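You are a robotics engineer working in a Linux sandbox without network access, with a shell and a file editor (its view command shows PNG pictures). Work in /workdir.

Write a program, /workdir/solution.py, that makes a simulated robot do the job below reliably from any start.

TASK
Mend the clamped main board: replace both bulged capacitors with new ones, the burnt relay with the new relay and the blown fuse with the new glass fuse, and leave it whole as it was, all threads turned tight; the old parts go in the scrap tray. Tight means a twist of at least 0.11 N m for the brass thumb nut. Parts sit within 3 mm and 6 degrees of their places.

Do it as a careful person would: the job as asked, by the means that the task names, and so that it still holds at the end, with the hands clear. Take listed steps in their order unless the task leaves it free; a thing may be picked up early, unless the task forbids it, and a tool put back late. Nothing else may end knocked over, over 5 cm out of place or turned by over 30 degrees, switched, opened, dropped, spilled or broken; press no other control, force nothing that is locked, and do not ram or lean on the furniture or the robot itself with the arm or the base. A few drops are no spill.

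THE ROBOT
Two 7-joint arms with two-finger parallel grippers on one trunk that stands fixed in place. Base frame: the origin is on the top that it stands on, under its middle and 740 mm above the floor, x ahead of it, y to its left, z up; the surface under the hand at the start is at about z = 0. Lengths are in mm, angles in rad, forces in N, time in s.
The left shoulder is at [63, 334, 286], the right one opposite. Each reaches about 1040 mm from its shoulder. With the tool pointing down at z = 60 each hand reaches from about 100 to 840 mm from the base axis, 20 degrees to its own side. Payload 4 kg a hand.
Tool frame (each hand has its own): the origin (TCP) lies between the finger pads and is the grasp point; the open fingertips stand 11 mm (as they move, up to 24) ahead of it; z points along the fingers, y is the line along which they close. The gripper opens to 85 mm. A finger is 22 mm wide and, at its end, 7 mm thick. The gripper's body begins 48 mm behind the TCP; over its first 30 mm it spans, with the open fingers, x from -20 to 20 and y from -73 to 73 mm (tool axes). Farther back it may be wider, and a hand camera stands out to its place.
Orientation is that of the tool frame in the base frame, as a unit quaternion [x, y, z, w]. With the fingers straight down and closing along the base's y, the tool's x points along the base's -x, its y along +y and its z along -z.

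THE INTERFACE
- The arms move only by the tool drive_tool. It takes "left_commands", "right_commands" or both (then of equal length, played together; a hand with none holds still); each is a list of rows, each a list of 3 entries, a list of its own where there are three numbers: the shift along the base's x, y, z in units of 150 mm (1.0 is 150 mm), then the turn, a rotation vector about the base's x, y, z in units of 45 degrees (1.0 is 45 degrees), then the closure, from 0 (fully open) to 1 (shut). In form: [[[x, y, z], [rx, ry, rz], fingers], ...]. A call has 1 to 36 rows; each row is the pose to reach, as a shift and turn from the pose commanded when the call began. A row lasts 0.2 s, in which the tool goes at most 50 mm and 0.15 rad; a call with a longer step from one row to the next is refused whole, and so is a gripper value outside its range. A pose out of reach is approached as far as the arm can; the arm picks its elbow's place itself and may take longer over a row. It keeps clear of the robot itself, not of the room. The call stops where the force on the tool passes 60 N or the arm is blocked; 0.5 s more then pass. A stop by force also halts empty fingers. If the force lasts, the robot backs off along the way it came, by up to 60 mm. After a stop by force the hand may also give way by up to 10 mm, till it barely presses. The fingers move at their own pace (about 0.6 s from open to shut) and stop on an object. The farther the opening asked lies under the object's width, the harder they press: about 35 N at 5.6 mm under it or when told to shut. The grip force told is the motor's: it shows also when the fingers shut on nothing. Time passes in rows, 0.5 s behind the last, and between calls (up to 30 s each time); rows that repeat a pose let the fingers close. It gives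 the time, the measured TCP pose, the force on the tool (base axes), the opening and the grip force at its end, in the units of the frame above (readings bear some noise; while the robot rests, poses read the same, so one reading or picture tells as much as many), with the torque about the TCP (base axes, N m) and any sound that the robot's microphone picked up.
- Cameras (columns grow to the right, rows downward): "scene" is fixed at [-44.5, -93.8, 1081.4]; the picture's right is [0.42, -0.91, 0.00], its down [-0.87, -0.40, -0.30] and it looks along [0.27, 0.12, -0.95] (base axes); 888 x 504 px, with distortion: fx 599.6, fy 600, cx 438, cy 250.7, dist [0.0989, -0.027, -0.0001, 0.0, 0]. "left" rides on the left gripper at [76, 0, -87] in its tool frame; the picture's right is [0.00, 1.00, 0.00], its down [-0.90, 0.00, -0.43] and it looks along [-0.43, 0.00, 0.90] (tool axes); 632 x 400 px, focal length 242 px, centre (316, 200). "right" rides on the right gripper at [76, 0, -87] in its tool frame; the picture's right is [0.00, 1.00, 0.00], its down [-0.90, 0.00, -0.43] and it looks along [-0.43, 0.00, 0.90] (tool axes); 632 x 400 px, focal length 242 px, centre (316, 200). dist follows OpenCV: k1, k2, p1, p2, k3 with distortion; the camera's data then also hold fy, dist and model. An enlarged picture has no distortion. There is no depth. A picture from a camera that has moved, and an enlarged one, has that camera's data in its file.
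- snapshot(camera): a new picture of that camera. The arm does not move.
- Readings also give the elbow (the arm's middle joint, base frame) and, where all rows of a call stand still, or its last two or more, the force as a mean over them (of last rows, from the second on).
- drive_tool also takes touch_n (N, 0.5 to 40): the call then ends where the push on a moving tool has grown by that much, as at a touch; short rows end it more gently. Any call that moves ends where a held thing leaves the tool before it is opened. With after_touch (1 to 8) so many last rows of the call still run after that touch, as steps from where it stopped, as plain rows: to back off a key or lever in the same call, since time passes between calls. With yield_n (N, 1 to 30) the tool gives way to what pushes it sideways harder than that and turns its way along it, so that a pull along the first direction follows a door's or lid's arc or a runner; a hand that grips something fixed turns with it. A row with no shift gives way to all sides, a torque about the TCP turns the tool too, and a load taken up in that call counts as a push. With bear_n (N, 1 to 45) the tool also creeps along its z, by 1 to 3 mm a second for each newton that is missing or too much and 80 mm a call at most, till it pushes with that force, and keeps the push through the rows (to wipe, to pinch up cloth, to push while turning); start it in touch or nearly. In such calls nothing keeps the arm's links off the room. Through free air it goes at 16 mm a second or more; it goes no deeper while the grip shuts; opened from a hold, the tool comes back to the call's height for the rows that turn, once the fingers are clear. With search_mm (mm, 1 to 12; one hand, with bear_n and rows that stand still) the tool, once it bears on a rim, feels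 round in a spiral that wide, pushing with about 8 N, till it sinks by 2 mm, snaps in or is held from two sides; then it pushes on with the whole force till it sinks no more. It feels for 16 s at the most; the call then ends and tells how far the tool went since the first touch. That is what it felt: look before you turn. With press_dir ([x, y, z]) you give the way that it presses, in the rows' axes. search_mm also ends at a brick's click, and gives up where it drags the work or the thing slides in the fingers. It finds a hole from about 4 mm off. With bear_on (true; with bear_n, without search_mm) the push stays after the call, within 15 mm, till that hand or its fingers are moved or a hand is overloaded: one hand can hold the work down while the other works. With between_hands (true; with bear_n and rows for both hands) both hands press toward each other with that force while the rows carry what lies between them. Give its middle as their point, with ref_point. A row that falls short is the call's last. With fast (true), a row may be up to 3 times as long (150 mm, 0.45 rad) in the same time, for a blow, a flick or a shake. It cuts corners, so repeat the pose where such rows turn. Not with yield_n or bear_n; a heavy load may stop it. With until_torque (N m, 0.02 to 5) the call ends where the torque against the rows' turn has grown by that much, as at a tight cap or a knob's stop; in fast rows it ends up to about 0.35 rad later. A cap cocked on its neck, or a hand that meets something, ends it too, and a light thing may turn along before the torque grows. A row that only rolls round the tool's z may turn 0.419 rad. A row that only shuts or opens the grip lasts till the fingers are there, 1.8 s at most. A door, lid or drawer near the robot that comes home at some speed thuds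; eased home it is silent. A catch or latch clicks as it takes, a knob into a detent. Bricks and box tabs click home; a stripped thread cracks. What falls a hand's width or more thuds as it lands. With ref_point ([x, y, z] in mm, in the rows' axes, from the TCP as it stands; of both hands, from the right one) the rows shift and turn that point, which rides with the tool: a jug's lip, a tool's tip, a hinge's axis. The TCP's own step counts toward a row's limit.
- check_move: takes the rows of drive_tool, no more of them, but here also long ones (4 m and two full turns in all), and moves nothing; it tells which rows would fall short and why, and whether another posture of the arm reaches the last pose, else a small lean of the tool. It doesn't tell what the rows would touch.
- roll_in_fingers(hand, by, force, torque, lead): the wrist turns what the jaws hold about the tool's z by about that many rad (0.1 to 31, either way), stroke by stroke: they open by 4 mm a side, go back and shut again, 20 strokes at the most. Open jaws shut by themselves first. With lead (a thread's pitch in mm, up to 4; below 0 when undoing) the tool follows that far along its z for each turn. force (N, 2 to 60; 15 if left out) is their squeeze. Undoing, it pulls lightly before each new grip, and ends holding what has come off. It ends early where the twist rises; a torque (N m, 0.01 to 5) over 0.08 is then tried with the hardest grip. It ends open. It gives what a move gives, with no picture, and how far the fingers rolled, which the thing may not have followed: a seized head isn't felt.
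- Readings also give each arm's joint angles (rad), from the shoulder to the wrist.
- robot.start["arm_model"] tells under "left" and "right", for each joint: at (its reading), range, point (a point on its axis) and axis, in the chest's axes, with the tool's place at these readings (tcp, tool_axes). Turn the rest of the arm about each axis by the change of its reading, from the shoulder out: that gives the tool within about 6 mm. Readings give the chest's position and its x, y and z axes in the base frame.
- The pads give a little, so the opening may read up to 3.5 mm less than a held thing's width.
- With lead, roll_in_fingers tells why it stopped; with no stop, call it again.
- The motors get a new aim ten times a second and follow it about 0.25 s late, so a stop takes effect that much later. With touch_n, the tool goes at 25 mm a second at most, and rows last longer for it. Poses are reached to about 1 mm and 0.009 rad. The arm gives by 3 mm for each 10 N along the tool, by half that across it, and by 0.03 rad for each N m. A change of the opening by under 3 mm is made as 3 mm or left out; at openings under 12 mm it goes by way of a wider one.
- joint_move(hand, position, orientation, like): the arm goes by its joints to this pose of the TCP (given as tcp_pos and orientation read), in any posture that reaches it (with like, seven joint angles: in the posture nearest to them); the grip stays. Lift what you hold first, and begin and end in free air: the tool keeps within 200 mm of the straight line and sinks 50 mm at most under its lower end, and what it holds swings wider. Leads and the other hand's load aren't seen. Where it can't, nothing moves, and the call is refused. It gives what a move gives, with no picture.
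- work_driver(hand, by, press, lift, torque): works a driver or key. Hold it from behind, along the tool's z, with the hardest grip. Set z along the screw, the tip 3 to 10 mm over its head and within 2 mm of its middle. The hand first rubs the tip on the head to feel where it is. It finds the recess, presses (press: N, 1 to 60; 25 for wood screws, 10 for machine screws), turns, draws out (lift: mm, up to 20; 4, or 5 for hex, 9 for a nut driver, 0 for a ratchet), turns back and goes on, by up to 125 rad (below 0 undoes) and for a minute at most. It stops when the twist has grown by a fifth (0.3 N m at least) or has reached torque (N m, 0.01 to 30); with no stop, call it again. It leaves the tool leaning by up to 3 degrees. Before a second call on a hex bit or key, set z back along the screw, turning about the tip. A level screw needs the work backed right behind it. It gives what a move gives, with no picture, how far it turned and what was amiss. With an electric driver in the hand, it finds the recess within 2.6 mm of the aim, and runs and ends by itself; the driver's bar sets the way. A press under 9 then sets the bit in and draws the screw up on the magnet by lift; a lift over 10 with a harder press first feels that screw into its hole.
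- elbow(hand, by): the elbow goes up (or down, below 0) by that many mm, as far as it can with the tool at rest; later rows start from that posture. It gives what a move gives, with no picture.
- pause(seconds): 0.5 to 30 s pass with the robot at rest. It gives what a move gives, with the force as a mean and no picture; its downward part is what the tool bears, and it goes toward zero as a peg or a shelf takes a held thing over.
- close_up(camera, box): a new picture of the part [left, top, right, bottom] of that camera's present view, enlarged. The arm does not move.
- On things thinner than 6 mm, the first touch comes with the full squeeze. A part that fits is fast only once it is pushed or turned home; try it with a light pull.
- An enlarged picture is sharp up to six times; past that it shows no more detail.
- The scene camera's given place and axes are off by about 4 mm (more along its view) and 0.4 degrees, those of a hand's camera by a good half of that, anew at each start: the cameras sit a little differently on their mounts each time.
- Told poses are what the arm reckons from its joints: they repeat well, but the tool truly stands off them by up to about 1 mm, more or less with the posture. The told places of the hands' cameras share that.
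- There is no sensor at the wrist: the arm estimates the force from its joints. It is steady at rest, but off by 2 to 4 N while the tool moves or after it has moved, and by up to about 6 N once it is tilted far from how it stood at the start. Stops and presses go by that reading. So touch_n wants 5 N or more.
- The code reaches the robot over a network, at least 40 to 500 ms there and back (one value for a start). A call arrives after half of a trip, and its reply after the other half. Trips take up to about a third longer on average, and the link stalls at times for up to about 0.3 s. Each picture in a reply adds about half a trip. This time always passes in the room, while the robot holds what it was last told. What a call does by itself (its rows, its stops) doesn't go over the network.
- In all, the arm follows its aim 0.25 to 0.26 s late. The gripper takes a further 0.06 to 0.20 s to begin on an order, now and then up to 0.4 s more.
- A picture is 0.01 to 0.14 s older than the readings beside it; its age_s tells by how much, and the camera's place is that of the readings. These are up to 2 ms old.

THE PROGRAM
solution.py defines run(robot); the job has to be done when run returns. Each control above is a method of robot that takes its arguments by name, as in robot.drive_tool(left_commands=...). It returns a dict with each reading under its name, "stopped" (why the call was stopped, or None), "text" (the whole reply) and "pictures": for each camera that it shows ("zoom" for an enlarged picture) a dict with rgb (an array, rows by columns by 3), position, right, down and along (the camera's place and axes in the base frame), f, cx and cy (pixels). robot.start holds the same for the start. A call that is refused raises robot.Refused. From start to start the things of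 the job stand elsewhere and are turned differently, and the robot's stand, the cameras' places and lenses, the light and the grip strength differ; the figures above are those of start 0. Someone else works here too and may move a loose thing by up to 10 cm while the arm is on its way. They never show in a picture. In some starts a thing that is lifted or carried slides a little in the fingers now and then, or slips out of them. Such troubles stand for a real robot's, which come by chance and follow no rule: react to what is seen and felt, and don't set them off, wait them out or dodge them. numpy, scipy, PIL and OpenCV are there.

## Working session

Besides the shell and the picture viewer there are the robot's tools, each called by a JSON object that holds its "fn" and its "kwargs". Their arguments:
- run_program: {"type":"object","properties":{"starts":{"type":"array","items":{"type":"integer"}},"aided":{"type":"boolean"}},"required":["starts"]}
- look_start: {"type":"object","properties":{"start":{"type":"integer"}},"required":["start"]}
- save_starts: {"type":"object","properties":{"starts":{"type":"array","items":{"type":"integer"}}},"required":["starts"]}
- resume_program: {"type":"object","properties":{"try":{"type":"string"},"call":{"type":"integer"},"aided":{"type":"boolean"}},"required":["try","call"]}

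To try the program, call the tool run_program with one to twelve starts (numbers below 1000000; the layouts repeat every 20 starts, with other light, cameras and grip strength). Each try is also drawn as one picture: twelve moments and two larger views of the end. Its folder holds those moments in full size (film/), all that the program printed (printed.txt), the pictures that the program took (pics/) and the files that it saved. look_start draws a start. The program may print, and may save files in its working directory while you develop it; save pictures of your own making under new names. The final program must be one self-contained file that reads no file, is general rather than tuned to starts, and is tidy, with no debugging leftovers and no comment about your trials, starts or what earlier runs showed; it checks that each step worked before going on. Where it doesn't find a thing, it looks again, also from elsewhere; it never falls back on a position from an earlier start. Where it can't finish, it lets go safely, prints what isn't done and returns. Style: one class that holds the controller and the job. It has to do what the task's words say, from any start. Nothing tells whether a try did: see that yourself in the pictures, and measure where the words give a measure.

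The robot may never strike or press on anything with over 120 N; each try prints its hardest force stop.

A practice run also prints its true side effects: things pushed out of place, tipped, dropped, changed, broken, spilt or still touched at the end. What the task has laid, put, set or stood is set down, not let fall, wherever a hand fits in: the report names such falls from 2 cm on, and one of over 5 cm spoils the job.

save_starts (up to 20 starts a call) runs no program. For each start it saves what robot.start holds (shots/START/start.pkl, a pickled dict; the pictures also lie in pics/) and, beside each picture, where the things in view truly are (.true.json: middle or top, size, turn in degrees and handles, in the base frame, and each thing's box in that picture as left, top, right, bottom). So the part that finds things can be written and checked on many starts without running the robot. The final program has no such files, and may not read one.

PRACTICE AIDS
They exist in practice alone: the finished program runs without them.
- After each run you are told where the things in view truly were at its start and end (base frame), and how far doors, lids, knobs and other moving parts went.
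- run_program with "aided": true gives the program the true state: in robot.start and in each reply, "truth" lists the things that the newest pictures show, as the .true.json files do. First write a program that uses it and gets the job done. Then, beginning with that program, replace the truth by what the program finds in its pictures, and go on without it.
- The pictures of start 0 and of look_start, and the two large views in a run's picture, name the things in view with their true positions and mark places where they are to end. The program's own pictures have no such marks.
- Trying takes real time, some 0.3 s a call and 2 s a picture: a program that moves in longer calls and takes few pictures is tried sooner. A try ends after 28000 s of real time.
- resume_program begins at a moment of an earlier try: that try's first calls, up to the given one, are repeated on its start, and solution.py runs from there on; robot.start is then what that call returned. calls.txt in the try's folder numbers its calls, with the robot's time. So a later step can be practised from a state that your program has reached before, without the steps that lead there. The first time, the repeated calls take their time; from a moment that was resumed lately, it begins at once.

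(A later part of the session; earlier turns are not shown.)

```bash
cd /workdir && sed -n 340,361p src/p0_head.py; sed -n 1,182p src/p1_motion.py
```

```text
        self.grip_width = {hand: 0.0 for hand in OTHER}
        self.mount = {hand: inverse(self.tool(hand)) @ self.told_camera(robot.start["pictures"][hand])
                      for hand in OTHER}
        self.mount_error = {hand: np.eye(4) for hand in OTHER}
        self.cast = {camera: self.colour_cast(picture) for camera, picture in robot.start["pictures"].items()}
        self.board = None
        self.bias = {hand: np.eye(4) for hand in OTHER}  # from the board to where each arm reckons it to be
        self.seats = {}  # where each of the board's parts belongs
        self.things = {}  # the pose of each part that is not in a hand
        self.fitted = set()  # parts that are fast in their places
        self.astray = set()  # parts that have to be looked for
        self.wound = dict.fromkeys(NUTS, 0.0)  # how far each nut has been screwed on again
        self.first_views = []  # of the bench before any small part was moved
        self.missed = {}  # where a hand's camera last failed to make each part out
        self.solids = {
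            "bench": [solid(np.eye(4), -2000, 2000, -2000, 2000, -500, 0)],
            "headroom": [solid(np.eye(4), -2000, 2000, -2000, 2000, 950, 2000)],
            "trunk": [solid(np.eye(4), -50, 50, -50, 50, 0, 80, 50),
                      solid(np.eye(4), -120, 83, -26, 26, 66, 108),
                      solid(shift(z=104) @ turn("y", -14), -24, 24, -24, 24, 0, 700, 24),
                      solid(np.eye(4), -320, -20, -120, 120, 640, 950)],
        }

    # ---------------------------------------------------------------- readings

    def call(self, control, **arguments):
        reply = getattr(self.robot, control)(**arguments)
        self.now.update(reply)
        return reply

    def tool(self, hand):
        return pose(self.now[hand + "_tcp_pos"], Rotation.from_quat(self.now[hand + "_orientation"]).as_matrix())

    def joints(self, hand):
        return np.array(self.now[hand + "_joint angles"], float)

    def opening(self, hand):
        return float(self.now[hand + "_opening"])

    def force(self, hand):
        return np.array(self.now[hand + "_wrist_force"], float)

    def height(self, hand):
        return float(self.now[hand + "_tcp_pos"][2])

    def heard(self, *sounds):
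        lines = [line for line in self.now["text"].splitlines() if "heard" in line]
        return any(sound in line for line in lines for sound in sounds)

    # ---------------------------------------------------------------- kinematics

    def read_arm(self, hand):
        model, chest = self.robot.start["arm_model"][hand], np.array(self.robot.start["chest position"])
        axes = unit(np.array(model["axis"], float))
        cross = np.cross(axes[:, None], -np.eye(3))
        tool_axes = Rotation.from_matrix(np.array(model["tool_axes"]).T).as_matrix()
        return {"at": np.array(model["at"]), "range": np.array(model["range"]), "axes": axes, "cross": cross,
                "points": np.array(model["point"]) + chest, "tool": pose(np.array(model["tcp"]) + chest, tool_axes)}

    def forward(self, hand, joints):
        """Tool poses, joint points and joint axes for a stack of postures."""
        arm = self.arms[hand]
        angles = (joints - arm["at"])[:, :, None, None]
        steps = np.eye(3) + np.sin(angles) * arm["cross"] + (1 - np.cos(angles)) * (arm["cross"] @ arm["cross"])
        frames = np.tile(np.eye(4), (len(joints), 1, 1))
        points, axes = np.empty((2, len(joints), 7, 3))
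        for i, (point, axis) in enumerate(zip(arm["points"], arm["axes"])):
            points[:, i] = frames[:, :3, :3] @ point + frames[:, :3, 3]
            axes[:, i] = frames[:, :3, :3] @ axis
            frames[:, :3, :3] = frames[:, :3, :3] @ steps[:, i]
            frames[:, :3, 3] = points[:, i] - frames[:, :3, :3] @ point
        return frames @ arm["tool"], points, axes

    def converge(self, hand, joints, goals, rounds, inset=0.0):
        """Least-norm steps toward the goals, as the arm takes them; also how well each posture serves."""
        low, high = self.arms[hand]["range"].T
        for _ in range(rounds):
            tools, points, axes = self.forward(hand, joints)
            way, rotation = difference(tools, goals)
            error = np.hstack([way / 300, rotation])
            jacobian = np.concatenate([np.cross(axes, tools[:, None, :3, 3] - points) / 300, axes], axis=2)
            square = jacobian.transpose(0, 2, 1) @ jacobian
            damping = 1e-5 + 0.02 * (error ** 2).sum(axis=1)[:, None, None]
            step = (jacobian @ np.linalg.solve(square + damping * np.eye(6), error[..., None]))[..., 0]
            step *= np.minimum(1, 0.5 / np.maximum(np.abs(step).max(axis=1), 1e-9))[:, None]
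            joints = np.clip(joints + step, low + inset, high - inset)
        ease = np.minimum(np.sqrt(np.abs(np.linalg.eigvalsh(square)[:, 0])),
                          2 * np.minimum(joints - low, high - joints).min(axis=1))
        return joints, np.where(norm(error) < 0.004, ease, 0.0)

    @staticmethod
    def fill_in(tracks):
        """Tracks of poses with the straight ways between them filled in."""
        filled = [tracks[:, 0]]
        for start, goal in zip(tracks.swapaxes(0, 1), tracks.swapaxes(0, 1)[1:]):
            way, rotation = difference(start, goal)
            count = int(np.ceil(max(norm(way).max() / 14, norm(rotation).max() / 0.2, 1)))
            for share in np.arange(1, count + 1) / count:
                step = start.copy()
                step[:, :3, :3] = Rotation.from_rotvec(rotation * share).as_matrix() @ start[:, :3, :3]
                step[:, :3, 3] += way * share
                filled.append(step)
        return np.stack(filled, axis=1)

    def follow(self, hand, joints, tracks):
        """The postures that the arm passes along filled-in tracks, and the least ease on the way."""
        passed, least = [], np.ones(len(joints))
        for goals in tracks.swapaxes(0, 1):
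            joints, ease = self.converge(hand, joints, goals, 3)
            passed.append(joints)
            least = np.minimum(least, ease)
        return np.stack(passed, axis=1), least

    # ---------------------------------------------------------------- clearance

    @staticmethod
    def hand_shape(width):
        """Balls (x, y, z, radius) that cover the gripper, camera and wrist, in the tool's frame."""
        half, tip, shut = width / 2, fingertip(width), 1 - width / 85
        finger = [(x, half + y, tip, 0) for x in (-11, 0, 11) for y in (0, 6.6)]
        finger += [(x, half + 3.3, tip - back, 3.4) for x in (-8, 8) for back in (4, 12, 21, 30)]
        finger += [(x, half + 10, tip - back, 3.7) for x in (-4, 4) for back in (10, 17, 24, 31)]
        finger += [(x, half + y, tip - back, 6.5) for x in (-8, 8) for y, back in ((9, 41), (17, 46), (25.5, 50))]
        finger += [(x, half + 7, tip - 58, 8) for x in (-13, 13)]
        knuckle, elbow = np.array([half + 25.5, tip - 50]), np.array([65 - 8 * shut, 22 * shut - 86])
        finger += [(x, *(knuckle + (elbow - knuckle) * share), 9) for x in (-7, 7) for share in (0.33, 0.67, 1)]
        finger += [(0, 21, -75, 26), (62, 24, -153, 31)]
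        middle = [(83, 0, -98, 26), (55, 0, -115, 15), (-42, 0, -104, 31), (0, 0, -112, 44), (0, 0, -150, 47),
                  (0, 0, -190, 47), (0, 0, -230, 47), (0, 0, -270, 56), (0, 0, -309, 68)]
        return np.vstack([finger, np.array(finger) * [1, -1, 1, 1], middle])

    @staticmethod
    def part_shape(name):
        """Balls that cover a part, in its own frame."""
        half_x, half_y, _, height = BODIES[kind_of(name)]
        radius = min(half_x, half_y, height / 2, 13)
        low = radius - PIN_LENGTH * (kind_of(name) in PINS)
        spans = ((radius - half_x, half_x - radius), (radius - half_y, half_y - radius), (low, height - radius))
        counts = [int(np.ceil((b - a) / (1.6 * radius))) + 1 for a, b in spans]
        centres = list(product(*(np.linspace(*span, count) for span, count in zip(spans, counts))))
        return np.c_[centres, np.full(len(centres), 1.25 * radius)]

    def load_shape(self, hand):
        """Balls that cover what the hand holds, in the tool's frame."""
        if not self.held[hand]:
            return np.zeros((0, 4))
        name, grip = self.held[hand]
        return self.placed(self.part_shape(name), grip)

    @staticmethod
    def placed(shape, frames):
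        centres = carry(frames, shape[:, :3])
        return np.concatenate([centres, np.broadcast_to(shape[:, 3:], centres.shape[:-1] + (1,))], axis=-1)

    @staticmethod
    def arm_shape(points):
        """Balls over the column (4), the upper arm (7) and the forearm (4) for stacks of joint points."""
        shoulder, elbow, wrist = points[:, 1], points[:, 3], points[:, 5]
        centres = [points[:, 0] * [1, 1, 0] + [0, 0, z] for z in (25, 85, 145, 205)]
        centres += [shoulder + (elbow - shoulder) * share for share in (0, 0.17, 0.33, 0.5, 0.67, 0.83, 1)]
        centres += [elbow + (wrist - elbow) * share for share in (0.2, 0.4, 0.6, 0.8)]
        radii = np.array([58, 58, 58, 64, 80, 76, 68, 64, 68, 78, 86, 78, 66, 60, 66], float)
        return np.concatenate([np.stack(centres, axis=1), np.tile(radii[:, None], (len(points), 1, 1))], axis=2)

    def body(self, hand, joints=None, width=None):
        """Balls over a whole arm, as it stands or in the given posture."""
        tools, points, _ = self.forward(hand, np.array([self.joints(hand) if joints is None else joints]))
        shape = self.hand_shape(self.opening(hand) if width is None else width)
        if joints is None:
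            shape = np.vstack([shape, self.load_shape(hand)])
        return np.vstack([self.arm_shape(points)[0], self.placed(shape, tools[0])])

    def obstacles(self, skip=()):
        found = [each for name, solids in self.solids.items() if name not in skip for each in solids]
        for name, frame in self.things.items():
            if name not in skip and name not in self.astray:
                half_x, half_y, radius, height = BODIES[kind_of(name)]
                if name == "tray":
                    found += [solid(frame, side * half_x - 2.5, side * half_x + 2.5, -half_y, half_y, 0, height)
                              for side in (0.98, -0.98)]
                    found += [solid(frame, -half_x, half_x, side * half_y - 2.5, side * half_y + 2.5, 0, height)
                              for side in (0.98, -0.98)]
                    height = 4
                found.append(solid(frame, -half_x, half_x, -half_y, half_y, 0, height, radius))
        return found

    def gaps(self, balls, skip=(), others=None):
        """The distance from each ball to the nearest obstacle or other ball."""
        centres, radii = balls[..., :3].reshape(-1, 3), balls[..., 3].reshape(-1)
        gaps = np.full(len(radii), FAR)
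        low, high = (centres - radii[:, None] - FAR).T.copy(), (centres + radii[:, None] + FAR).T.copy()

        def near(middle, reach):
            close = (low[2] < middle[2] + reach[2]) & (high[2] > middle[2] - reach[2])
            for axis in (0, 1):
                close &= (low[axis] < middle[axis] + reach[axis]) & (high[axis] > middle[axis] - reach[axis])
            return np.flatnonzero(close)

        for frame, half, radius in self.obstacles(skip):
            which = near(frame[:3, 3], np.abs(frame[:3, :3]) @ half + radius)
            if len(which):
                x, y, z = (np.abs((centres[which] - frame[:3, 3]) @ frame[:3, :3]) - half).T
                flat = np.hypot(np.maximum(x, 0), np.maximum(y, 0)) + np.minimum(np.maximum(x, y), 0) - radius
                gap = np.hypot(np.maximum(flat, 0), np.maximum(z, 0)) + np.minimum(np.maximum(flat, z), 0)
```

```bash
cd /workdir && cat src/p2_vision.py
```

```text
    # ---------------------------------------------------------------- pictures

    @staticmethod
    def told_camera(picture):
        axes = np.c_[picture["right"], picture["down"], picture["along"]]
        return pose(picture["position"], Rotation.from_matrix(axes).as_matrix())

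    @staticmethod
    def tones_of(rgb):
        """log(red / green), log(blue / green) and log(green) of each pixel."""
        red, green, blue = np.log(blur(rgb.astype(np.float32), 0.8) + 6).transpose(2, 0, 1)
        return np.dstack([red - green, blue - green, green])

    def colour_cast(self, picture):
        tones = self.tones_of(picture["rgb"])
        grey = (norm(tones[..., :2]) < 0.25) & (tones[..., 2] > 4) & (tones[..., 2] < 5.4)
        return np.float32([*np.median(tones[grey, :2], axis=0), 0])

    def view_of(self, camera, picture):
        told = self.told_camera(picture)
        return {"camera": camera, "rgb": picture["rgb"], "tones": self.tones_of(picture["rgb"]) - self.cast[camera],
                "told": told, "dist": picture.get("dist"),
                "pose": told @ self.mount_error.get(camera, np.eye(4)),
                "focal": np.array([picture["f"], picture.get("fy", picture["f"])], float),
                "centre": np.array([picture["cx"], picture["cy"]], float)}

    def look(self, camera):
        return self.view_of(camera, self.call("snapshot", camera=camera)["pictures"][camera])

    def enlarge(self, camera, points, margin=1.15):
        """An enlarged picture of some points from where the camera stands, or None if they are out of view."""
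        whole = self.view_of(camera, self.robot.start["pictures"][camera])
        if camera in OTHER:
            whole["pose"] = self.tool(camera) @ self.mount[camera] @ self.mount_error[camera]
        size = np.array(whole["rgb"].shape[1::-1], float)
        pixels = self.project(whole, points)
        middle = (pixels.min(axis=0) + pixels.max(axis=0)) / 2
        if (middle < 0).any() or (middle > size).any():
            return None
        half = size / 2 * np.clip((np.ptp(pixels, axis=0) / size).max() * margin, 1 / 6, 1)
        middle = np.clip(middle, half, size - half)
        box = [int(round(value)) for value in (*(middle - half), *(middle + half))]
        return self.view_of(camera, self.call("close_up", camera=camera, box=box)["pictures"]["zoom"])

    @staticmethod
    def project(view, points):
        local = (np.asarray(points, float) - view["pose"][:3, 3]) @ view["pose"][:3, :3]
        flat = local[..., :2] / np.maximum(local[..., 2:], 1e-3)
        if view["dist"] is not None:
            square = np.minimum((flat ** 2).sum(axis=-1, keepdims=True), 1.5)
            flat = flat * (1 + view["dist"][0] * square + view["dist"][1] * square ** 2)
        return view["centre"] + view["focal"] * flat

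    @staticmethod
    def rays(view, pixels):
        """The directions in which a camera sees some pixels."""
        flat = bent = (np.asarray(pixels, float) - view["centre"]) / view["focal"]
        for _ in range(0 if view["dist"] is None else 4):
            square = (flat ** 2).sum(axis=-1, keepdims=True)
            flat = bent / (1 + view["dist"][0] * square + view["dist"][1] * square ** 2)
        return unit(np.concatenate([flat, np.ones_like(flat[..., :1])], axis=-1) @ view["pose"][:3, :3].T)

    @staticmethod
    def coloured(tones, colour):
        """How far, from 0 to 1, some tones show a colour."""
        hue, spread, faint, full, washed = COLOURS[colour]
        along, across = np.moveaxis(tones[..., :2] @ turn("z", hue)[:2, :2].astype(np.float32), -1, 0)
        along = along - (1.8 + spread / 8) * np.maximum(np.abs(across) - 0.03 - along * spread / 57, 0)
        along /= 1 - washed * np.clip((tones[..., 2] - 5.3) / 0.2, 0, 1)
        return np.clip((along - faint) / (full - faint), 0, 1)

    # ---------------------------------------------------------------- the board and the cameras

    def board_guesses(self, views, step=5.0):
        """Frames at which the views show the board's pattern, the likeliest first."""
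        spots = lattice(np.arange(-100, 950, step), np.arange(-800, 800, step))
        local = lattice(np.arange(-220, 221, step), np.arange(-220, 221, step))
        plans = [np.max([sample(self.coloured(view["tones"], colour), self.project(view, spots + [0, 0, height]))
                         for view in views], axis=0) for colour, height, _ in BOARD_PATTERN]
        found = []
        for heading in range(0, 360, 10):
            x, y, _ = np.moveaxis(carry(turn("z", -heading), local), -1, 0)
            scores = 0
            for plan, (_, _, patches) in zip(plans, BOARD_PATTERN):
                kernel = np.zeros(x.shape, np.float32)
                for x0, x1, y0, y1, weight in patches:
                    kernel[(x > x0) & (x < x1) & (y > y0) & (y < y1)] = weight
                scores = scores + cv2.filter2D(plan, -1, kernel, borderType=cv2.BORDER_CONSTANT)
            for _ in range(3):
                best = np.unravel_index(scores.argmax(), scores.shape)
                found.append((scores[best], shift(*spots[best]) @ turn("z", heading)))
                scores[norm(spots - spots[best]) < 150] = -np.inf
        guesses = []
        for _, frame in sorted(found, key=lambda each: -each[0]):
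            if all(norm(frame[:3, 3] - other[:3, 3]) > 60 for other in guesses):
                guesses.append(frame)
        return guesses

    def dark_spots(self, view, top, step=0.4):
        """Small dark spots in the plane of a frame, in that frame."""
        xs, ys = np.arange(-100, 100, step), np.arange(-140, 140, step)
        grey = sample(view["tones"][..., 2] + 10, self.project(view, carry(top, lattice(xs, ys))))
        depth = blur(cv2.morphologyEx(grey, cv2.MORPH_BLACKHAT, np.ones((13, 13))), 2)
        sharp = blur(grey, 5) - blur(grey, 2)
        rows, columns = np.nonzero((sharp == cv2.dilate(sharp, np.ones((9, 9)))) & (sharp > 0.06) & (depth > 0.2))
        near = np.arange(-5, 6)
        spots = []
        for row, column in zip(rows, columns):
            weights = np.maximum(sharp[row - 5:row + 6, column - 5:column + 6] - 0.3 * sharp[row, column], 0)
            if weights.shape == (11, 11):
                offset = np.array([near @ weights.sum(axis=1), near @ weights.sum(axis=0)]) / weights.sum()
                spots.append((xs[row], ys[column]) + step * offset)
        return np.reshape(spots, (-1, 2))

    @staticmethod
    def grow_grid(spots, seed):
        """The spots that form a square grid with the seed, and their places in it."""
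        around = spots[np.argsort(norm(spots - seed))[1:5]] - seed
        if np.abs(norm(around / DOT_PITCH) - 1).max() > 0.3 or norm(around.sum(axis=0)) > 1.5:
            return spots[:0], spots[:0]
        across = around[np.argmax(around[:, 0])]
        along = around[np.argmax(around @ (-across[1], across[0]))]
        places = (spots - seed) @ np.linalg.pinv([across, along])
        for reach in (1, 2, 4, 7, 12, 21):
            fits = (norm(places - places.round()) < 0.16) & (np.abs(places).max(axis=1) < reach + 0.5)
            mapping = cv2.findHomography(spots[fits], places[fits].round())[0] if fits.sum() > 6 else None
            if mapping is None:
                return spots[:0], spots[:0]
            places = cv2.perspectiveTransform(spots[None], mapping)[0]
        fits = norm(places - places.round()) < 0.09
        return spots[fits], places[fits].round()

    def read_dots(self, view, cover):
        """The dots of a cover that lies about there: their points on it and their pixels; None if too few show."""
        height = BODIES["cover"][3]
        top = cover @ shift(z=height)
        spots = self.dark_spots(view, top) if view else ()
        if len(spots) < 30:
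            return None
        spots, places = max((self.grow_grid(spots, seed) for seed in spots[np.argsort(norm(spots))[:150:3]]),
                            key=lambda grid: len(grid[0]))
        best = (29, None, None)
        for places in (places, places @ [[0, 1], [-1, 0]]):
            for corner in product(range(-21, 2), repeat=2):
                points = (places - corner - (2.5, 10)) * DOT_PITCH
                inside = (np.abs(points) < DOT_PITCH * (3, 10.5)).all(axis=1)
                if inside.sum() > best[0]:
                    points = points * np.sign((points * spots)[inside].sum())
                    score = inside.sum() - norm((points - spots)[inside]).mean() / 500
                    best = max(best, (score, points[inside], spots[inside]), key=lambda each: each[0])
        _, points, spots = best
        if points is None:
            return None
        return np.c_[points, np.full(len(points), height)], self.project(view, carry(top, np.c_[spots, 0 * spots[:, 0]]))

    def calibrate(self, hand, sightings, cover):
        """Finds how the camera sits on its mount from (view, dots) of the cover, and returns the cover's frame."""
        spread = np.r_[[2.0] * 3, [0.004] * 3, 50, 50, 1, np.tile([0.35] * 3 + [0.0008] * 3, len(sightings))]

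        def parts(values):
            values = values * spread
            return twist(values[:6]), cover @ twist([*values[6:8], 0, 0, 0, values[8]]), values[9:].reshape(-1, 6)

        def errors(values):
            mount_error, frame, wobbles = parts(values)
            misses = [(self.project({**view, "pose": view["told"] @ twist(wobble) @ mount_error}, carry(frame, points))
                       - pixels).ravel() for (view, (points, pixels)), wobble in zip(sightings, wobbles)]
            return np.concatenate([*misses, values])

        self.mount_error[hand], frame, _ = parts(least_squares(errors, np.zeros(len(spread))).x)
        return frame

    def place_leaflet(self, views):
        """Finds the leaflet that leans behind the board by its bright outline, and makes it an obstacle."""
        half, length, lean = LEAFLET
        rim = [((0, y, z), (0, 0, inward)) for y in np.linspace(10 - half, half - 10, 24)
               for z, inward in ((0, 1), (length, -1))]
        rim += [((0, side * half, z), (0, -side, 0)) for z in np.linspace(10, length - 10, 18) for side in (1, -1)]
        points, inward = np.array(rim).swapaxes(0, 1)
        best = np.array([215.0, 0.0, 0.0])
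        for band, steps, counts in ((9, (8, 10, 3), (11, 22, 8)), (5, (2, 2.5, 0.7), (6, 6, 6))):
            tries = best + np.array(list(product(*(np.arange(-count, count + 1) for count in counts)))) * steps
            feet = np.array([self.board @ shift(x, y) @ turn("z", heading) for x, y, heading in tries])
            scores = 0
            for view in views:
                bright = blur(view["tones"][..., 2], band / 7)
                inner, outer = (sample(bright, self.project(view, carry(feet @ turn("y", lean), points + step * inward)))
                                for step in (band, -band))
                scores += np.where(np.minimum(inner, outer) > 3.9, np.clip(inner - outer, -0.1, 0.25), 0).sum(axis=1)
            best, foot = tries[scores.argmax()], feet[scores.argmax()]
        self.solids["leaflet"] = [solid(foot @ turn("y", lean), -5, 8, -half - 3, half + 3, 0, length + 3),
                                  solid(foot, 0, 193, -half - 3, half + 3, 0, 4),
                                  solid(foot, 60, 193, -half - 3, half + 3, 0, 110)]

    # ---------------------------------------------------------------- fitting shapes to pictures

    def edge_map(self, view, name, middle, softness, plain=False):
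        """A view reduced to the directions of its edges and of the rise of a thing's colour, blurred by so many mm."""
        kind = kind_of(name)
        pixels = max(softness * view["focal"][0] / norm(middle - view["pose"][:3, 3]), 0.7)
        shrink, tinted = min(1, 1.5 / pixels), has_colour(name)
        colour = self.coloured(view["tones"], kind) if tinted else 0 * view["tones"][..., 0]
        layers = np.dstack([view["tones"] * (1, 1, 0.6), colour]).astype(np.float32)
        layers = blur(cv2.resize(layers, None, fx=shrink, fy=shrink, interpolation=cv2.INTER_AREA), pixels * shrink)
        down, right = np.gradient(layers, axis=(0, 1))
        slopes, near = right + 1j * down, np.ones((7, 7))
        lines = (slopes[..., :3] ** 2).sum(axis=2) / (cv2.dilate(norm(slopes[..., :3]) ** 2, near) + 4e-4)
        rise = slopes[..., 3] / (cv2.dilate(np.abs(slopes[..., 3]), near) + 0.05)
        chart = {**view, "focal": view["focal"] * shrink, "centre": (view["centre"] + 0.5) * shrink - 0.5,
                 "edges": np.dstack([lines, rise]).astype(np.complex64).view(np.float32), "tinted": tinted,
                 "kind": kind, "bits": WIREFRAMES[kind][not plain]}
        for corners in view.get("masks", ()):
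            cv2.fillConvexPoly(chart["edges"], cv2.convexHull(self.project(chart, corners).round().astype(np.int32)), 0)
        return chart

    @staticmethod
    def bits_in_sight(chart, frames):
        """Pairs of a frame and a bit of edge that shows; how clearly it does, and which side has the colour."""
        points, _, lefts, rights, looks = np.split(chart["bits"], 5, axis=1)
        creased, tinted, marked = looks.T
        eyes = carry(inverse(frames), [chart["pose"][:3, 3]])[:, 0].astype(np.float32)
        left, right = (eyes @ normals.T - (points * normals).sum(axis=1) for normals in (lefts, rights))
        outline = (left > 0) != (right > 0)
        clarity = np.where(outline, 1, creased * np.clip(np.minimum(left, right) * (3 / norm(eyes))[:, None] - 0.6, 0, 1))
        which, bit = np.nonzero(clarity)
        half_x, half_y, radius, _ = BODIES[chart["kind"]]
        under, sight = COLLAR[1] * (chart["kind"] == "nut") - points[bit, 2], eyes[which] - points[bit]
        x, y = np.abs(points[bit, :2] + sight[:, :2] * (under / np.maximum(sight[:, 2], 1e-3))[:, None]).T
        covered = np.hypot(np.maximum(x - half_x + radius, 0), np.maximum(y - half_y + radius, 0)) <= radius
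        which, bit = (each[~covered | (under < 0.1)] for each in (which, bit))
        sides = np.where(outline[which, bit], tinted[bit] * np.sign(left[which, bit]), marked[bit])
        return which, bit, clarity[which, bit], sides * chart["tinted"]

    def support(self, chart, frames):
        """For each frame: the length of the thing's edges that an edge map bears out, and of those that should show."""
        if len(frames) > 400:
            return np.hstack([self.support(chart, part) for part in np.array_split(frames, 1 + len(frames) // 400)])
        which, bit, clarity, sides = self.bits_in_sight(chart, frames)
        seen = (inverse(chart["pose"]) @ frames).astype(np.float32)[which, :3]
        points, strides = (np.einsum("nij,nj->ni", seen[:, :, :3], chart["bits"][bit, at:at + 3]) for at in (0, 3))
        points += seen[:, :, 3]
        flat = points[:, :2] / points[:, 2:]
        across = (strides[:, :2] - flat * strides[:, 2:]) @ (-1j, 1)
        lengths = np.abs(across) + 1e-6
        pixels = chart["centre"] + chart["focal"] * flat
        values = sample(chart["edges"], np.pad(pixels, ((0, 1000 - len(bit) % 1000), (0, 0))).reshape(-1, 1000, 2))
        lines, rise = values.reshape(-1, 4)[:len(bit)].view(np.complex64).T
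        lines, rise = (lines * np.conj(across / lengths) ** 2).real, (rise * np.conj(across / lengths)).real
        lengths *= clarity * ((pixels > 0) & (pixels < chart["edges"].shape[1::-1])).all(axis=1)
        borne = lengths * np.where(sides, (lines + sides * rise) / 2, lines)
        return np.array([np.bincount(which, each, len(frames)) for each in (borne, lengths)])

    def merit(self, charts, frames):
        return sum((1, -0.2) @ self.support(chart, frames) for chart in charts)

    def misprint(self, view, frames):
        """For each frame of a capacitor: how badly the white print on its sleeve suits the view, glare allowed for."""
        blue, red = self.coloured(view["tones"], "capacitor"), view["tones"][..., 0] + view["tones"][..., 2]
        points, normals = carry(frames, SLEEVE[:, :3]), SLEEVE[:, 3:6] @ frames[:, :3, :3].swapaxes(1, 2)
        sight, pixels = view["pose"][:3, 3] - points, self.project(view, points)
        facing = np.clip((normals * unit(sight)).sum(axis=2) - 0.2, 0, 0.4)
        weights = facing[0] * sample(blue, pixels[:1])[0] + 1e-9
        white = np.clip(2 * (red - weights @ sample(red, pixels[:1])[0] / weights.sum()) - 0.9, 0, 1) * (1 - blue)
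        seen = sample(blur(white.astype(np.float32), 0.8 * view["focal"][0] / norm(sight[0, 0])), pixels)
        return (facing * np.where(seen > SLEEVE[:, 6], 0.8, 2.5) * (seen - SLEEVE[:, 6]) ** 2).sum(axis=1)

    def climb(self, levels, placing, values, width):
        """Improves six values by sampling round them, on ever finer edge maps; returns their merit and them.

        Placing turns the values into a frame; each is likely to lie within 1 of zero, and within width of its best.
        """
        covariance = 0
        for level, charts in enumerate(levels):
            covariance += np.eye(6) * np.square(width * 0.45 ** level)
            for _ in range(4):
                steps = self.random.multivariate_normal(np.zeros(6), covariance, 32)
                tries = values + np.vstack([steps, -steps])
                best = tries[np.argsort(norm(tries) ** 2 - self.merit(charts, placing(tries)))[:8]] - values
                values, covariance = values + best.mean(axis=0), 0.3 * covariance + 0.7 * best.T @ best / 8
        return self.merit(levels[-1], placing(values[None]))[0] - values @ values, values

    def best_few(self, merits, frames, count, gap):
        """The indices of the best frames that lie apart from each other."""
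        kept = []
        for index in np.argsort(-merits)[:300]:
            if len(kept) < count and all(self.apart(frames[index], frames[other]) > gap for other in kept):
                kept.append(index)
        return kept

    def locate(self, views, name, starts, basis, spread, known=False):
        """A thing's pose near one of the starts, and the share of its edges that the views bear out.

        It may be shifted along and turned about the axes of the basis; spread tells how far (mm, degrees).
        If its pose is known, it takes clear signs to believe that the thing is another way round.
        """
        kind, middle = kind_of(name), middle_of(name, starts[0])
        grain = max(1, BODIES[kind][0] / 30)
        spread = np.array(spread) * [1, 1, 1, *[np.pi / 180] * 3]
        fine = np.minimum(1, grain * np.array([0.8] * 3 + [0.04] * 3) / spread)

        def levels(views, *softnesses, plain=False):
            return [[self.edge_map(view, name, middle, grain * softness, plain) for view in views]
                    for softness in softnesses]

        def round_(start):
            return lambda values: basis @ twist(values * spread) @ inverse(basis) @ start

        rough = levels(views, *((1.2, 0.8, 0.5) if kind == "fuse" else (2.2, 1.2, 0.7)), plain=True)
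        starts = np.repeat(starts, max(40, 600 // len(starts)), axis=0)
        tries = self.random.normal(0, 1.1, (len(starts), 6))
        frames = round_(starts)(tries)
        found = [(*self.climb(rough, round_(starts[index]), tries[index], 0.6), starts[index])
                 for index in self.best_few(self.merit(rough[0], frames) - norm(tries) ** 2, frames, 3, 6)]
        _, values, start = max(found, key=lambda each: each[0])
        frame = round_(start)(values)
        if len(views) > 1:
            own = [self.climb(levels([view], 1, 0.5, plain=True), lambda six: round_(frame)(six * fine), 0 * values, 1.5)
                   for view in views]
            views = [{**view, "pose": frame @ inverse(round_(frame)(six * fine)) @ view["pose"]}
                     for view, (_, six) in zip(views, own)]
        sharp, centre = levels(views, 0.5, 0.3), shift(z=BODIES[kind][3] / 2)
        turns = centre @ np.array(LIKENESSES.get(kind, [np.eye(4)])) @ inverse(centre)
        doubts = known * np.minimum((norm(difference(np.eye(4), turns)[1]) / 0.25) ** 2, 9 if kind == "relay" else 25)
        if kind == "capacitor" and name not in REPLACEMENTS:
            doubts += sum(self.misprint(view, frame @ turns) for view in views)
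        found = [(self.climb(sharp, round_(start @ turns[index]), values, fine), index)
                 for index in self.best_few(self.merit(sharp[0], frame @ turns) - doubts, turns, 4, 12)]
        (_, values), index = max(found, key=lambda each: each[0][0] - doubts[each[1]])
        frame = round_(start @ turns[index])(values)
        borne, shown = sum(self.support(chart, frame[None])[:, 0] for chart in sharp[0])
        if kind == "fuse":
            frame, rims = self.along_fuse(views[0], frame)
            borne = min(borne, rims * shown)
        return frame, borne / max(shown, 20)

    def along_fuse(self, view, frame, step=0.1):
        """A fuse's pose slid along its axis till the rims of its caps meet edges; how clear the weakest rim is."""
        x, y, _ = carry(inverse(frame), view["pose"][:3, 3])
        arcs, slides = np.arctan2(y, x) + np.linspace(-0.9, 0.9, 15), np.arange(-90, 91) * step
        ring = 3 * np.c_[np.cos(arcs), np.sin(arcs), 0 * arcs]
        rims = []
        for height in FUSE_RINGS:
            before, after = (sample(view["tones"] + np.float32(10), self.project(
                view, carry(frame, ring + np.outer(height + slides + side, UP)[:, None]))) for side in (-0.3, 0.3))
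            change = (norm(after - before) * (np.minimum(before, after)[..., 2] > 10)).mean(axis=1)
            rims.append(change / (change + 0.12))
        best = np.argmax(blur(np.sum(rims, axis=0), 2)[:, 0] - np.abs(slides) / 30)
        return frame @ shift(z=slides[best]), np.min(rims, axis=0)[best]

    def by_disc(self, view, frame):
        """A new capacitor's pose as seen from its top: by the bright disc, the outline of its foot and the cross.

        The rating is printed a little nearer to the side opposite the stripe, which tells which way round it is.
        """
        rgb, eye = blur(view["rgb"].astype(np.float32), 0.8), view["pose"][:3, 3]

        def change(frames, points, others):
            first, second = (sample(rgb, self.project(view, carry(frames, each))) for each in (points, others))
            return first - second

        def clearest(frames, contrasts):
            return frames[np.argmax((contrasts / np.sqrt(np.abs(contrasts) + 10)).mean(axis=1))]

        def ring(radius, z, angles):
            return np.c_[radius * np.cos(angles), radius * np.sin(angles), z + 0 * angles]

        def cross(aside):
            arm = lattice(np.arange(2, 6.6, 0.5), [aside], DISC[1])[:, 0]
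            return np.vstack([carry(turn("z", heading), arm) for heading in range(0, 360, 90)])

        shifts = np.array(list(product(np.linspace(-1.5, 1.5, 11), np.linspace(-3, 3, 21), np.linspace(-8, 8, 9))))
        tilts = np.radians(list(product(np.linspace(-10, 10, 41), np.linspace(-2, 2, 9))))
        for span in (1, 0.5, 0.15, 0.05):
            band, (x, y, _) = max(0.1, 0.3 * span), carry(inverse(frame), eye)
            ray = unit(carry(frame, DISC[1] * UP) - eye)
            side = unit(np.cross(ray, frame[:3, 2]))
            steps = span * shifts @ [side, np.cross(ray, side), ray * (1 if span > 0.2 else 2)]
            frames = twist(np.c_[steps, 0 * steps]) @ frame
            rims = (ring(DISC[0] + out, DISC[1], np.arange(48) * np.pi / 24) for out in (-band, band))
            frame = clearest(frames, change(frames, *rims)[..., 0])
            steps, top = span * tilts @ [side, np.cross(frame[:3, 2], side)], shift(*carry(frame, DISC[1] * UP))
            frames = top @ twist(np.c_[0 * steps, steps]) @ inverse(top) @ frame
            rims = (ring(10.7 + out, 0.3 - out, np.arctan2(y, x) + np.linspace(-1.15, 1.15, 25)) for out in (-band, band))
            frame = clearest(frames, norm(change(frames, *rims)))
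        frames = frame @ np.array([turn("z", roll) for roll in np.arange(-35, 35.1, 0.5)])
        frame = clearest(frames, np.minimum(*(change(frames, cross(aside), cross(0))[..., 0] for aside in (0.6, -0.6))))
        side = np.sign(carry(inverse(frame), eye)[1])
        strips = (np.vstack([ring(11, z, side * np.radians(angle + np.arange(-4, 5))) for z in np.arange(5, 35, 0.3)])
                  for angle in (79, 101))
        right, wrong = (np.abs(change(frame[None], strip, strip + 0.8 * UP)).mean() for strip in strips)
        return frame @ turn("z", 180 * (wrong > 1.5 * right + 2))

    @staticmethod
    def resting_poses(kind):
        """The ways that a plain body can rest with its middle at the origin."""
        half_x, half_y, radius, height = BODIES[kind]
        poses = []
        for tilt, roll in product(RESTS[kind], (0, 90) if kind == "relay" else (0,)):
            upright = tilt != 90
            headings = [0] if upright and radius == half_x else range(0, 360 if kind == "nut" else 180, 15)
            if not (upright and roll):
                poses += [turn("z", heading) @ turn("x", tilt) @ turn("z", roll) @ shift(z=-height / 2)
                          for heading in headings]
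        return np.array(poses)

    def best_pose(self, views, name, middle):
        """Of all the ways that a thing may rest round a point, the one that suits the views best, and how well."""
        kind, basis = kind_of(name), shift(*middle)
        loose = basis @ self.resting_poses(kind)
        flat = np.array([shift(z=-lowest(name, frame, pins=False)) @ frame for frame in loose])
        if kind in ("tray", "foam"):
            return self.locate(views, name, flat, basis, (12, 12, 0.02, 0.02, 0.02, 8))
        found = [self.locate(views, name, loose, basis, (3, 3, 2.5, 8, 8, 8))]
        if lowest(name, found[0][0]) < 5:
            frame, share = self.locate(views, name, flat, basis, (3, 3, 0.3, 0.5, 0.5, 8))
            found.append((frame, share + 0.03))
        return max(found, key=lambda each: each[1])
```

```bash
cd /workdir && cat src/p2x_finding.py
```

```text
    # ---------------------------------------------------------------- finding things

    def view_from(self, hand, target, distance, headings=range(0, 360, 45), slants=(14, 30, 0), skip=()):
        """Moves a hand's camera to a clear sight of a point, preferring the earlier slants; tells whether it could."""
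        sight, eye = turn("y", -14)[:3, 2], self.mount[hand][:3, 3]
        ways = list(product(headings, enumerate(slants), (distance, 0.8 * distance, 1.25 * distance)))
        tools = np.array([shift(*target) @ turn("z", heading) @ turn("y", 14 - slant) @ DOWN
                          @ shift(*-(eye + far * sight)) for heading, (_, slant), far in ways])
        lines = np.linspace(carry(tools, [eye])[:, 0], target, 40, axis=1)
        spread = np.broadcast_to(np.linspace(14, 4, 40)[:, None], lines.shape[:2] + (1,))
        room = self.gaps(np.concatenate([lines, spread], axis=2), skip, self.body(OTHER[hand]))
        room = np.where(norm(lines - target) > 22, room, FAR).min(axis=1)
        options = [(0.7 * rank + (far != distance) + max(0, 4 - gap) / 3, [tool])
                   for (_, (rank, _), far), tool, gap in zip(ways, tools, room) if gap > -2]
        try:
            self.approach(hand, options, slack=8)
        except NoWay:
            return False
        return True

    def standing_out(self, view, name):
        """How far, from 0 to 1, each pixel has a thing's colour or, if it has none, differs from what is round it."""
        if has_colour(name):
            return self.coloured(view["tones"], kind_of(name))
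        shrink = min(1, view["pose"][2, 3] / view["focal"][0] / 2.4)
        small = cv2.resize(view["rgb"], None, fx=shrink, fy=shrink, interpolation=cv2.INTER_AREA)
        ground = cv2.resize(cv2.medianBlur(small, 25), view["rgb"].shape[1::-1])
        change = self.tones_of(view["rgb"]) - self.tones_of(ground)
        return np.clip(-change[..., 2] / 1.1 if name in REPLACEMENTS else norm(change) / 0.4, 0, 1)

    def blobs(self, view, name):
        """The rays toward patches that look like a thing, and the solid angles that these fill."""
        mask = (blur(self.standing_out(view, name), 1) > 0.45).astype(np.uint8)
        size = 1 + 2 * int(view["focal"][0] / 150)
        _, _, stats, centres = cv2.connectedComponentsWithStats(
            cv2.morphologyEx(mask, cv2.MORPH_CLOSE, np.ones((size, size))))
        large = np.flatnonzero(stats[1:, cv2.CC_STAT_AREA] >= 10) + 1
        rays = self.rays(view, centres[large])
        return rays, stats[large, cv2.CC_STAT_AREA] / view["focal"].prod() * (rays @ view["pose"][:3, 2]) ** 3

    def lookalikes(self, name):
        """The middle and the size of each other thing that might be taken for this one and lies at a known place."""
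        def alike(other):
            if has_colour(name):
                return kind_of(other) in COLOURS and abs(COLOURS[kind_of(other)][0] - COLOURS[kind_of(name)][0]) < 25
            return BODIES[kind_of(other)][0] < 20

        return [(middle_of(other, frame), max(BODIES[kind_of(other)][0], BODIES[kind_of(other)][3] / 2))
                for other, frame in self.things.items() if other != name and other not in self.astray and alike(other)]

    def in_tray(self, point):
        return "tray" in self.things and (np.abs(carry(inverse(self.things["tray"]), point)) < (72, 57, 30)).all()

    def spots_of(self, view, name):
        """Where the view shows patches of a thing's look and size, at places where such a thing may lie."""
        kind, eye = kind_of(name), view["pose"][:3, 3]
        half_x, half_y, _, height = BODIES[kind]
        area, rise = 2 * half_x * max(height, 2 * half_y), min(half_y, height / 2)
        unlikely = ("headroom", "leaflet", "trunk", "next bench", "walls", "tall parts", "studs")
        likely = [each for each in (*self.solids, *self.things) if each not in unlikely]
        spots = []
        for ray, filled in zip(*self.blobs(view, name)):
            line = np.c_[eye + np.outer(np.arange(40, 1500, 3), ray), np.full(487, rise)]
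            steps = np.flatnonzero(self.gaps(line, [*unlikely, name]) < 0)
            if len(steps) and self.gaps(line[:steps[0] + 1] * [1, 1, 1, 0], likely).min() > -12:
                spot = line[steps[0], :3]
                x, y, _ = carry(inverse(self.board), spot)
                known = any(norm(np.cross(ray, middle - eye)) < size + 2 and norm(middle - spot) < 2 * size + rise
                            for middle, size in self.lookalikes(name))
                known |= kind == "capacitor" and name not in REPLACEMENTS and self.in_tray(spot)
                if 0.25 < filled * norm(spot - eye) ** 2 / area < 2.2 and x > -350 and y < 400 and not known:
                    spots.append(spot)
        return spots

    def examine(self, name, spot):
        """Looks at a spot from several sides; the pose of the thing if that is what lies there, else None."""
        kind = kind_of(name)
        half_x, _, _, height = BODIES[kind]
        large = half_x > 30
        for hand in [hand for hand in (RIGHT, LEFT) if not self.held[hand]]:
            self.work_with(hand)
            views, weights, pull = [], np.eye(3) / 100, spot / 100
            for heading in (0, 120, 240):
                if len(views) == 1 + (not large) + (kind == "relay"):
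                    break
                if not self.view_from(hand, spot, 190 + half_x, heading + np.array([0, 25, -25, 50, -50]),
                                      (14, 30) if large else (32, 20, 8), [name]):
                    continue
                view = self.enlarge(hand, spot + (max(half_x, height / 2) + 22) * np.vstack([np.eye(3), -np.eye(3)]))
                (rays, filled), eye = self.blobs(view, name), view["pose"][:3, 3]
                if not len(rays):
                    break
                ray = rays[np.argmax(filled / (1 + (norm(np.cross(rays, spot - eye)) / half_x) ** 4))]
                across = np.eye(3) - np.outer(ray, ray)
                views, weights, pull = views + [view], weights + across, pull + across @ eye
                spot = np.linalg.solve(weights, pull)
            else:
                if not views:
                    continue
            if not views:
                return None
            frame, share = self.best_pose(views, name, spot)
            known = any(norm(middle_of(name, frame) - middle) < 0.7 * size for middle, size in self.lookalikes(name))
            buried = self.gaps(np.r_[middle_of(name, frame), 0][None], self.things)[0] < -2
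            return frame if share > (0.4 if large else SEEN) and not known and not buried else None
        return None

    def search(self, name):
        """Finds a thing: first in what the cameras show as they stand, then from places round where it last was."""
        self.astray.add(name)
        last = middle_of(name, self.things[name]) if name in self.things else carry(self.board, (0, -200, 0))
        stations = carry(self.board, [(x, y, 20) for x in (-110, 110) for y in (-400, -220, -40, 140, 290)])
        stations = [None, last * [1, 1, 0] + [0, 0, 30], *sorted(stations, key=lambda station: norm(station - last))]
        marks = [] if has_colour(name) or name == "cover" else self.first_views
        marks = [spot for view in marks for spot in self.spots_of(view, name) if norm((spot - last)[:2]) > 30]
        seen = []
        for station in stations:
            hands = [hand for hand in (RIGHT, LEFT) if not self.held[hand]]
            if station is None:
                cameras = [*hands, "scene"]
            else:
                cameras = next(([hand] for hand in hands if self.work_with(hand) or self.view_from(hand, station, 280)), [])
            for view in [self.look(camera) for camera in cameras]:
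                if name == "cover":
                    frames = (self.cover_in(view, self.things[name]),)
                else:
                    spots = sorted(self.spots_of(view, name), key=lambda spot: norm(spot - last))
                    spots = [spot for spot in spots if all(norm(spot - other) > 20 for other in seen)
                             and all(norm(spot - mark) > 9 for mark in marks)][:5]
                    seen += spots
                    frames = (self.examine(name, spot) for spot in spots)
                for frame in frames:
                    if frame is not None:
                        self.things[name] = frame
                        return self.astray.remove(name)
        raise RuntimeError(f"the {name} is nowhere to be seen")

    def cover_in(self, view, guess, least=121):
        """The cover's pose from its dots, or None if fewer than so many show."""
        dots = self.read_dots(view, guess)
        if dots is None or len(dots[0]) < least:
            return None
        top = guess @ shift(z=BODIES["cover"][3])
        points, spread = dots[0] - (0, 0, BODIES["cover"][3]), np.array([20, 20, 20, 0.1, 0.1, 0.3])
        six = least_squares(lambda six: np.r_[(self.project(view, carry(top @ twist(six), points)) - dots[1]).ravel(),
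                                              six / spread / 10], np.zeros(6), x_scale=spread).x
        return top @ twist(six) @ shift(z=-BODIES["cover"][3])

    def glance(self, hand, name):
        """Checks on a thing from where the hand stands and corrects its pose.

        A thing that doesn't show has to be looked for, unless that has just found it here and the view is merely poor.
        """
        frame = self.things[name]
        if name in self.fitted and name in self.seats:
            self.things[name] = self.bias[hand] @ self.seats[name]
            return
        view, seen = self.enlarge(hand, corners_of(name, frame, 8)), None
        if view and name == "cover":
            seen = self.cover_in(view, frame, 60)
        elif view:
            spread = (1.5, 1.5, 0.2, 0.3, 0.3, 1) if name in self.fitted else (3, 3, 0.3, 0.7, 0.7, 6)
            seen, share = self.locate([view], name, [frame], shift(*middle_of(name, frame)), spread, True)
            seen = seen if share > SEEN else None
        if seen is not None:
            self.things[name] = seen
        elif norm(middle_of(name, frame) - self.missed.get(name, np.inf)) > 5:
            self.missed[name] = middle_of(name, frame)
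            self.astray.add(name)
            raise RuntimeError(f"the {name} is no longer where it was")

    def measure_hold(self, hand):
        """Measures how a part sits between the fingers, as against the pose that the hand is told to hold."""
        name, grip = self.held[hand]
        tool, across = self.tool(hand), self.tool(hand)[:3, 1]
        frame = tool @ grip
        view = self.enlarge(hand, corners_of(name, frame, 6), 1)
        if name == "cover":
            frame = self.cover_in(view, frame, 40)
        elif kind_of(name) == "fuse":
            frame = self.along_fuse(view, tool @ self.pinched(name, grip))[0]
        else:
            frame = tool @ self.pinched(name, grip)
            along = frame[:3, 2] if abs(grip[1, 2]) < 0.7 else frame[:3, 0]
            basis = pose(middle_of(name, frame), np.c_[np.cross(across, along), across, along])
            pad = rings(11, 4, 0, -15, fingertip(self.opening(hand)))
            view["masks"] = [carry(tool @ shift(y=side * (self.opening(hand) / 2 + 2.5)), pad) for side in (1, -1)]
            spread = (2.5, 1.2, 2.5, 0.7, 6, 4 if kind_of(name) == "capacitor" else 0.7)
            frame, share = self.locate([view], name, [frame], basis, spread, True)
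            if kind_of(name) == "capacitor" and name not in REPLACEMENTS and (
                    unit(view["pose"][:3, 3] - carry(frame, DISC[1] * UP)) @ frame[:3, 2] > 0.55):
                frame = self.by_disc(view, frame)
            frame = frame if share > GLIMPSED else None
        if frame is not None:
            self.held[hand] = name, inverse(self.aim[hand]) @ frame

    def sight_in_hand(self, looker, frame, name):
        """The pose of a part that the other hand holds out, from about that frame."""
        view = self.enlarge(looker, corners_of(name, frame, 8))
        if view:
            frame, share = self.locate([view], name, [frame], shift(*middle_of(name, frame)), (3, 3, 3, 4, 4, 4), True)
            if share > SEEN:
                return frame
        raise RuntimeError(f"the {looker} camera does not make out the {name}")

    def find_holes(self, hand, kind, seat, step=0.1):
        """A socket's frame as the hand's camera sees it."""
        view = self.enlarge(hand, carry(seat, rings(16, 12, 0, 0)))
        offsets = np.arange(-60, 61) * step
        size = tuple(int(side / step) // 2 * 2 + 1 for side in HOLES[kind][::-1])
        scores = 0
        for x, y in PINS[kind]:
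            tones = sample(view["tones"], self.project(view, carry(seat, lattice(x + offsets, y + offsets))))
            bright = np.ascontiguousarray(tones[..., 2] + tones[..., 0])
            scores += cv2.blur(bright, (size[0] + 10, size[1] + 10)) - cv2.blur(bright, size)
        scores = scores[35:-35, 35:-35]
        row, column = np.unravel_index(scores.argmax(), scores.shape)
        return seat @ shift(offsets[35 + row], offsets[35 + column]) if scores.max() > 0.05 * len(PINS[kind]) else seat

    def find_bulged(self):
        """Names the two capacitors whose tops are most stained as the bulged ones."""
        names = [name for name in self.seats if kind_of(name) == "capacitor"]
        tops = np.array([carry(self.seats[name], lattice(range(-5, 6), range(-5, 6), 41)) for name in names])
        self.work_with(RIGHT)
        for heading in range(0, 360, 90):
            if self.view_from(RIGHT, tops.mean(axis=(0, 1, 2)), 200, (heading, heading + 30, heading - 30)):
                view = self.enlarge(RIGHT, tops.reshape(-1, 3), 1.5)
                tones = np.array([sample(view["tones"], self.project(view, top)).mean(axis=(0, 1)) for top in tops])
                stain = tones[:, 0] - tones[:, 1]
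                if np.median(stain) - stain.min() > 0.25:
                    self.first_views += [self.look(RIGHT), self.look("scene")]
                    del names[stain.argmin()]
                    for name, bulged in zip(names, REPLACEMENTS):
                        self.seats[bulged], self.things[bulged] = self.seats.pop(name), self.things.pop(name)
                        self.fitted ^= {name, bulged}
                    return
        raise RuntimeError("no two capacitors look bulged")

    def shows_stripe(self, name):
        """Tells whether a plugged capacitor has its stripe on the side where its frame has it."""
        frame = self.things[name]
        headings = heading_of(frame) + np.array([0, 25, -25, 50, -50])
        for hand in sorted(OTHER, key=self.height):
            self.work_with(hand)
            if self.view_from(hand, middle_of(name, frame), 170, headings, (42, 30), [name]):
                view = self.enlarge(hand, corners_of(name, frame, 8))
                seen = self.locate([view], name, [frame], shift(*middle_of(name, frame)), (1, 1, 0.5, 0.5, 0.5, 5))[0]
                return seen[:3, 0] @ frame[:3, 0] > 0
        raise RuntimeError(f"no camera gets a sight of the {name}")

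    def tray_spots(self, hand):
        """Brings a hand over the tray and checks on that; returns spots (crowding, point) on its floor."""
        self.work_with(hand)
        for _ in range(3):
            tray = self.things["tray"]
            if not self.view_from(hand, middle_of("tray", tray), 230, slants=(14, 26), skip=["tray"]):
                break
            view = self.enlarge(hand, corners_of("tray", tray, 10))
            tray, share = self.locate([view], "tray", [tray], shift(*middle_of("tray", tray)), (6, 6, 0.02, 0.02, 0.02, 4))
            floor = carry(tray, lattice(np.arange(-72, 73, 3), np.arange(-57, 58, 3), 10))
            free = sample(self.coloured(view["tones"], "tray"), self.project(view, floor)) > 0.4
            if share > SEEN and free.mean() > 0.5:
                self.things["tray"] = tray
                room = 3 * cv2.distanceTransform(np.pad(free, 1).astype(np.uint8), cv2.DIST_L2, 3)[1:-1, 1:-1]
                return [(max(0, 32 - room[row, column]) / 4, floor[row, column] - (0, 0, 6))
                        for row in range(10, 39, 7) for column in (10, 19, 28)]
            self.search("tray")
        raise NoWay(f"the {hand} hand does not get to the tray")
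```

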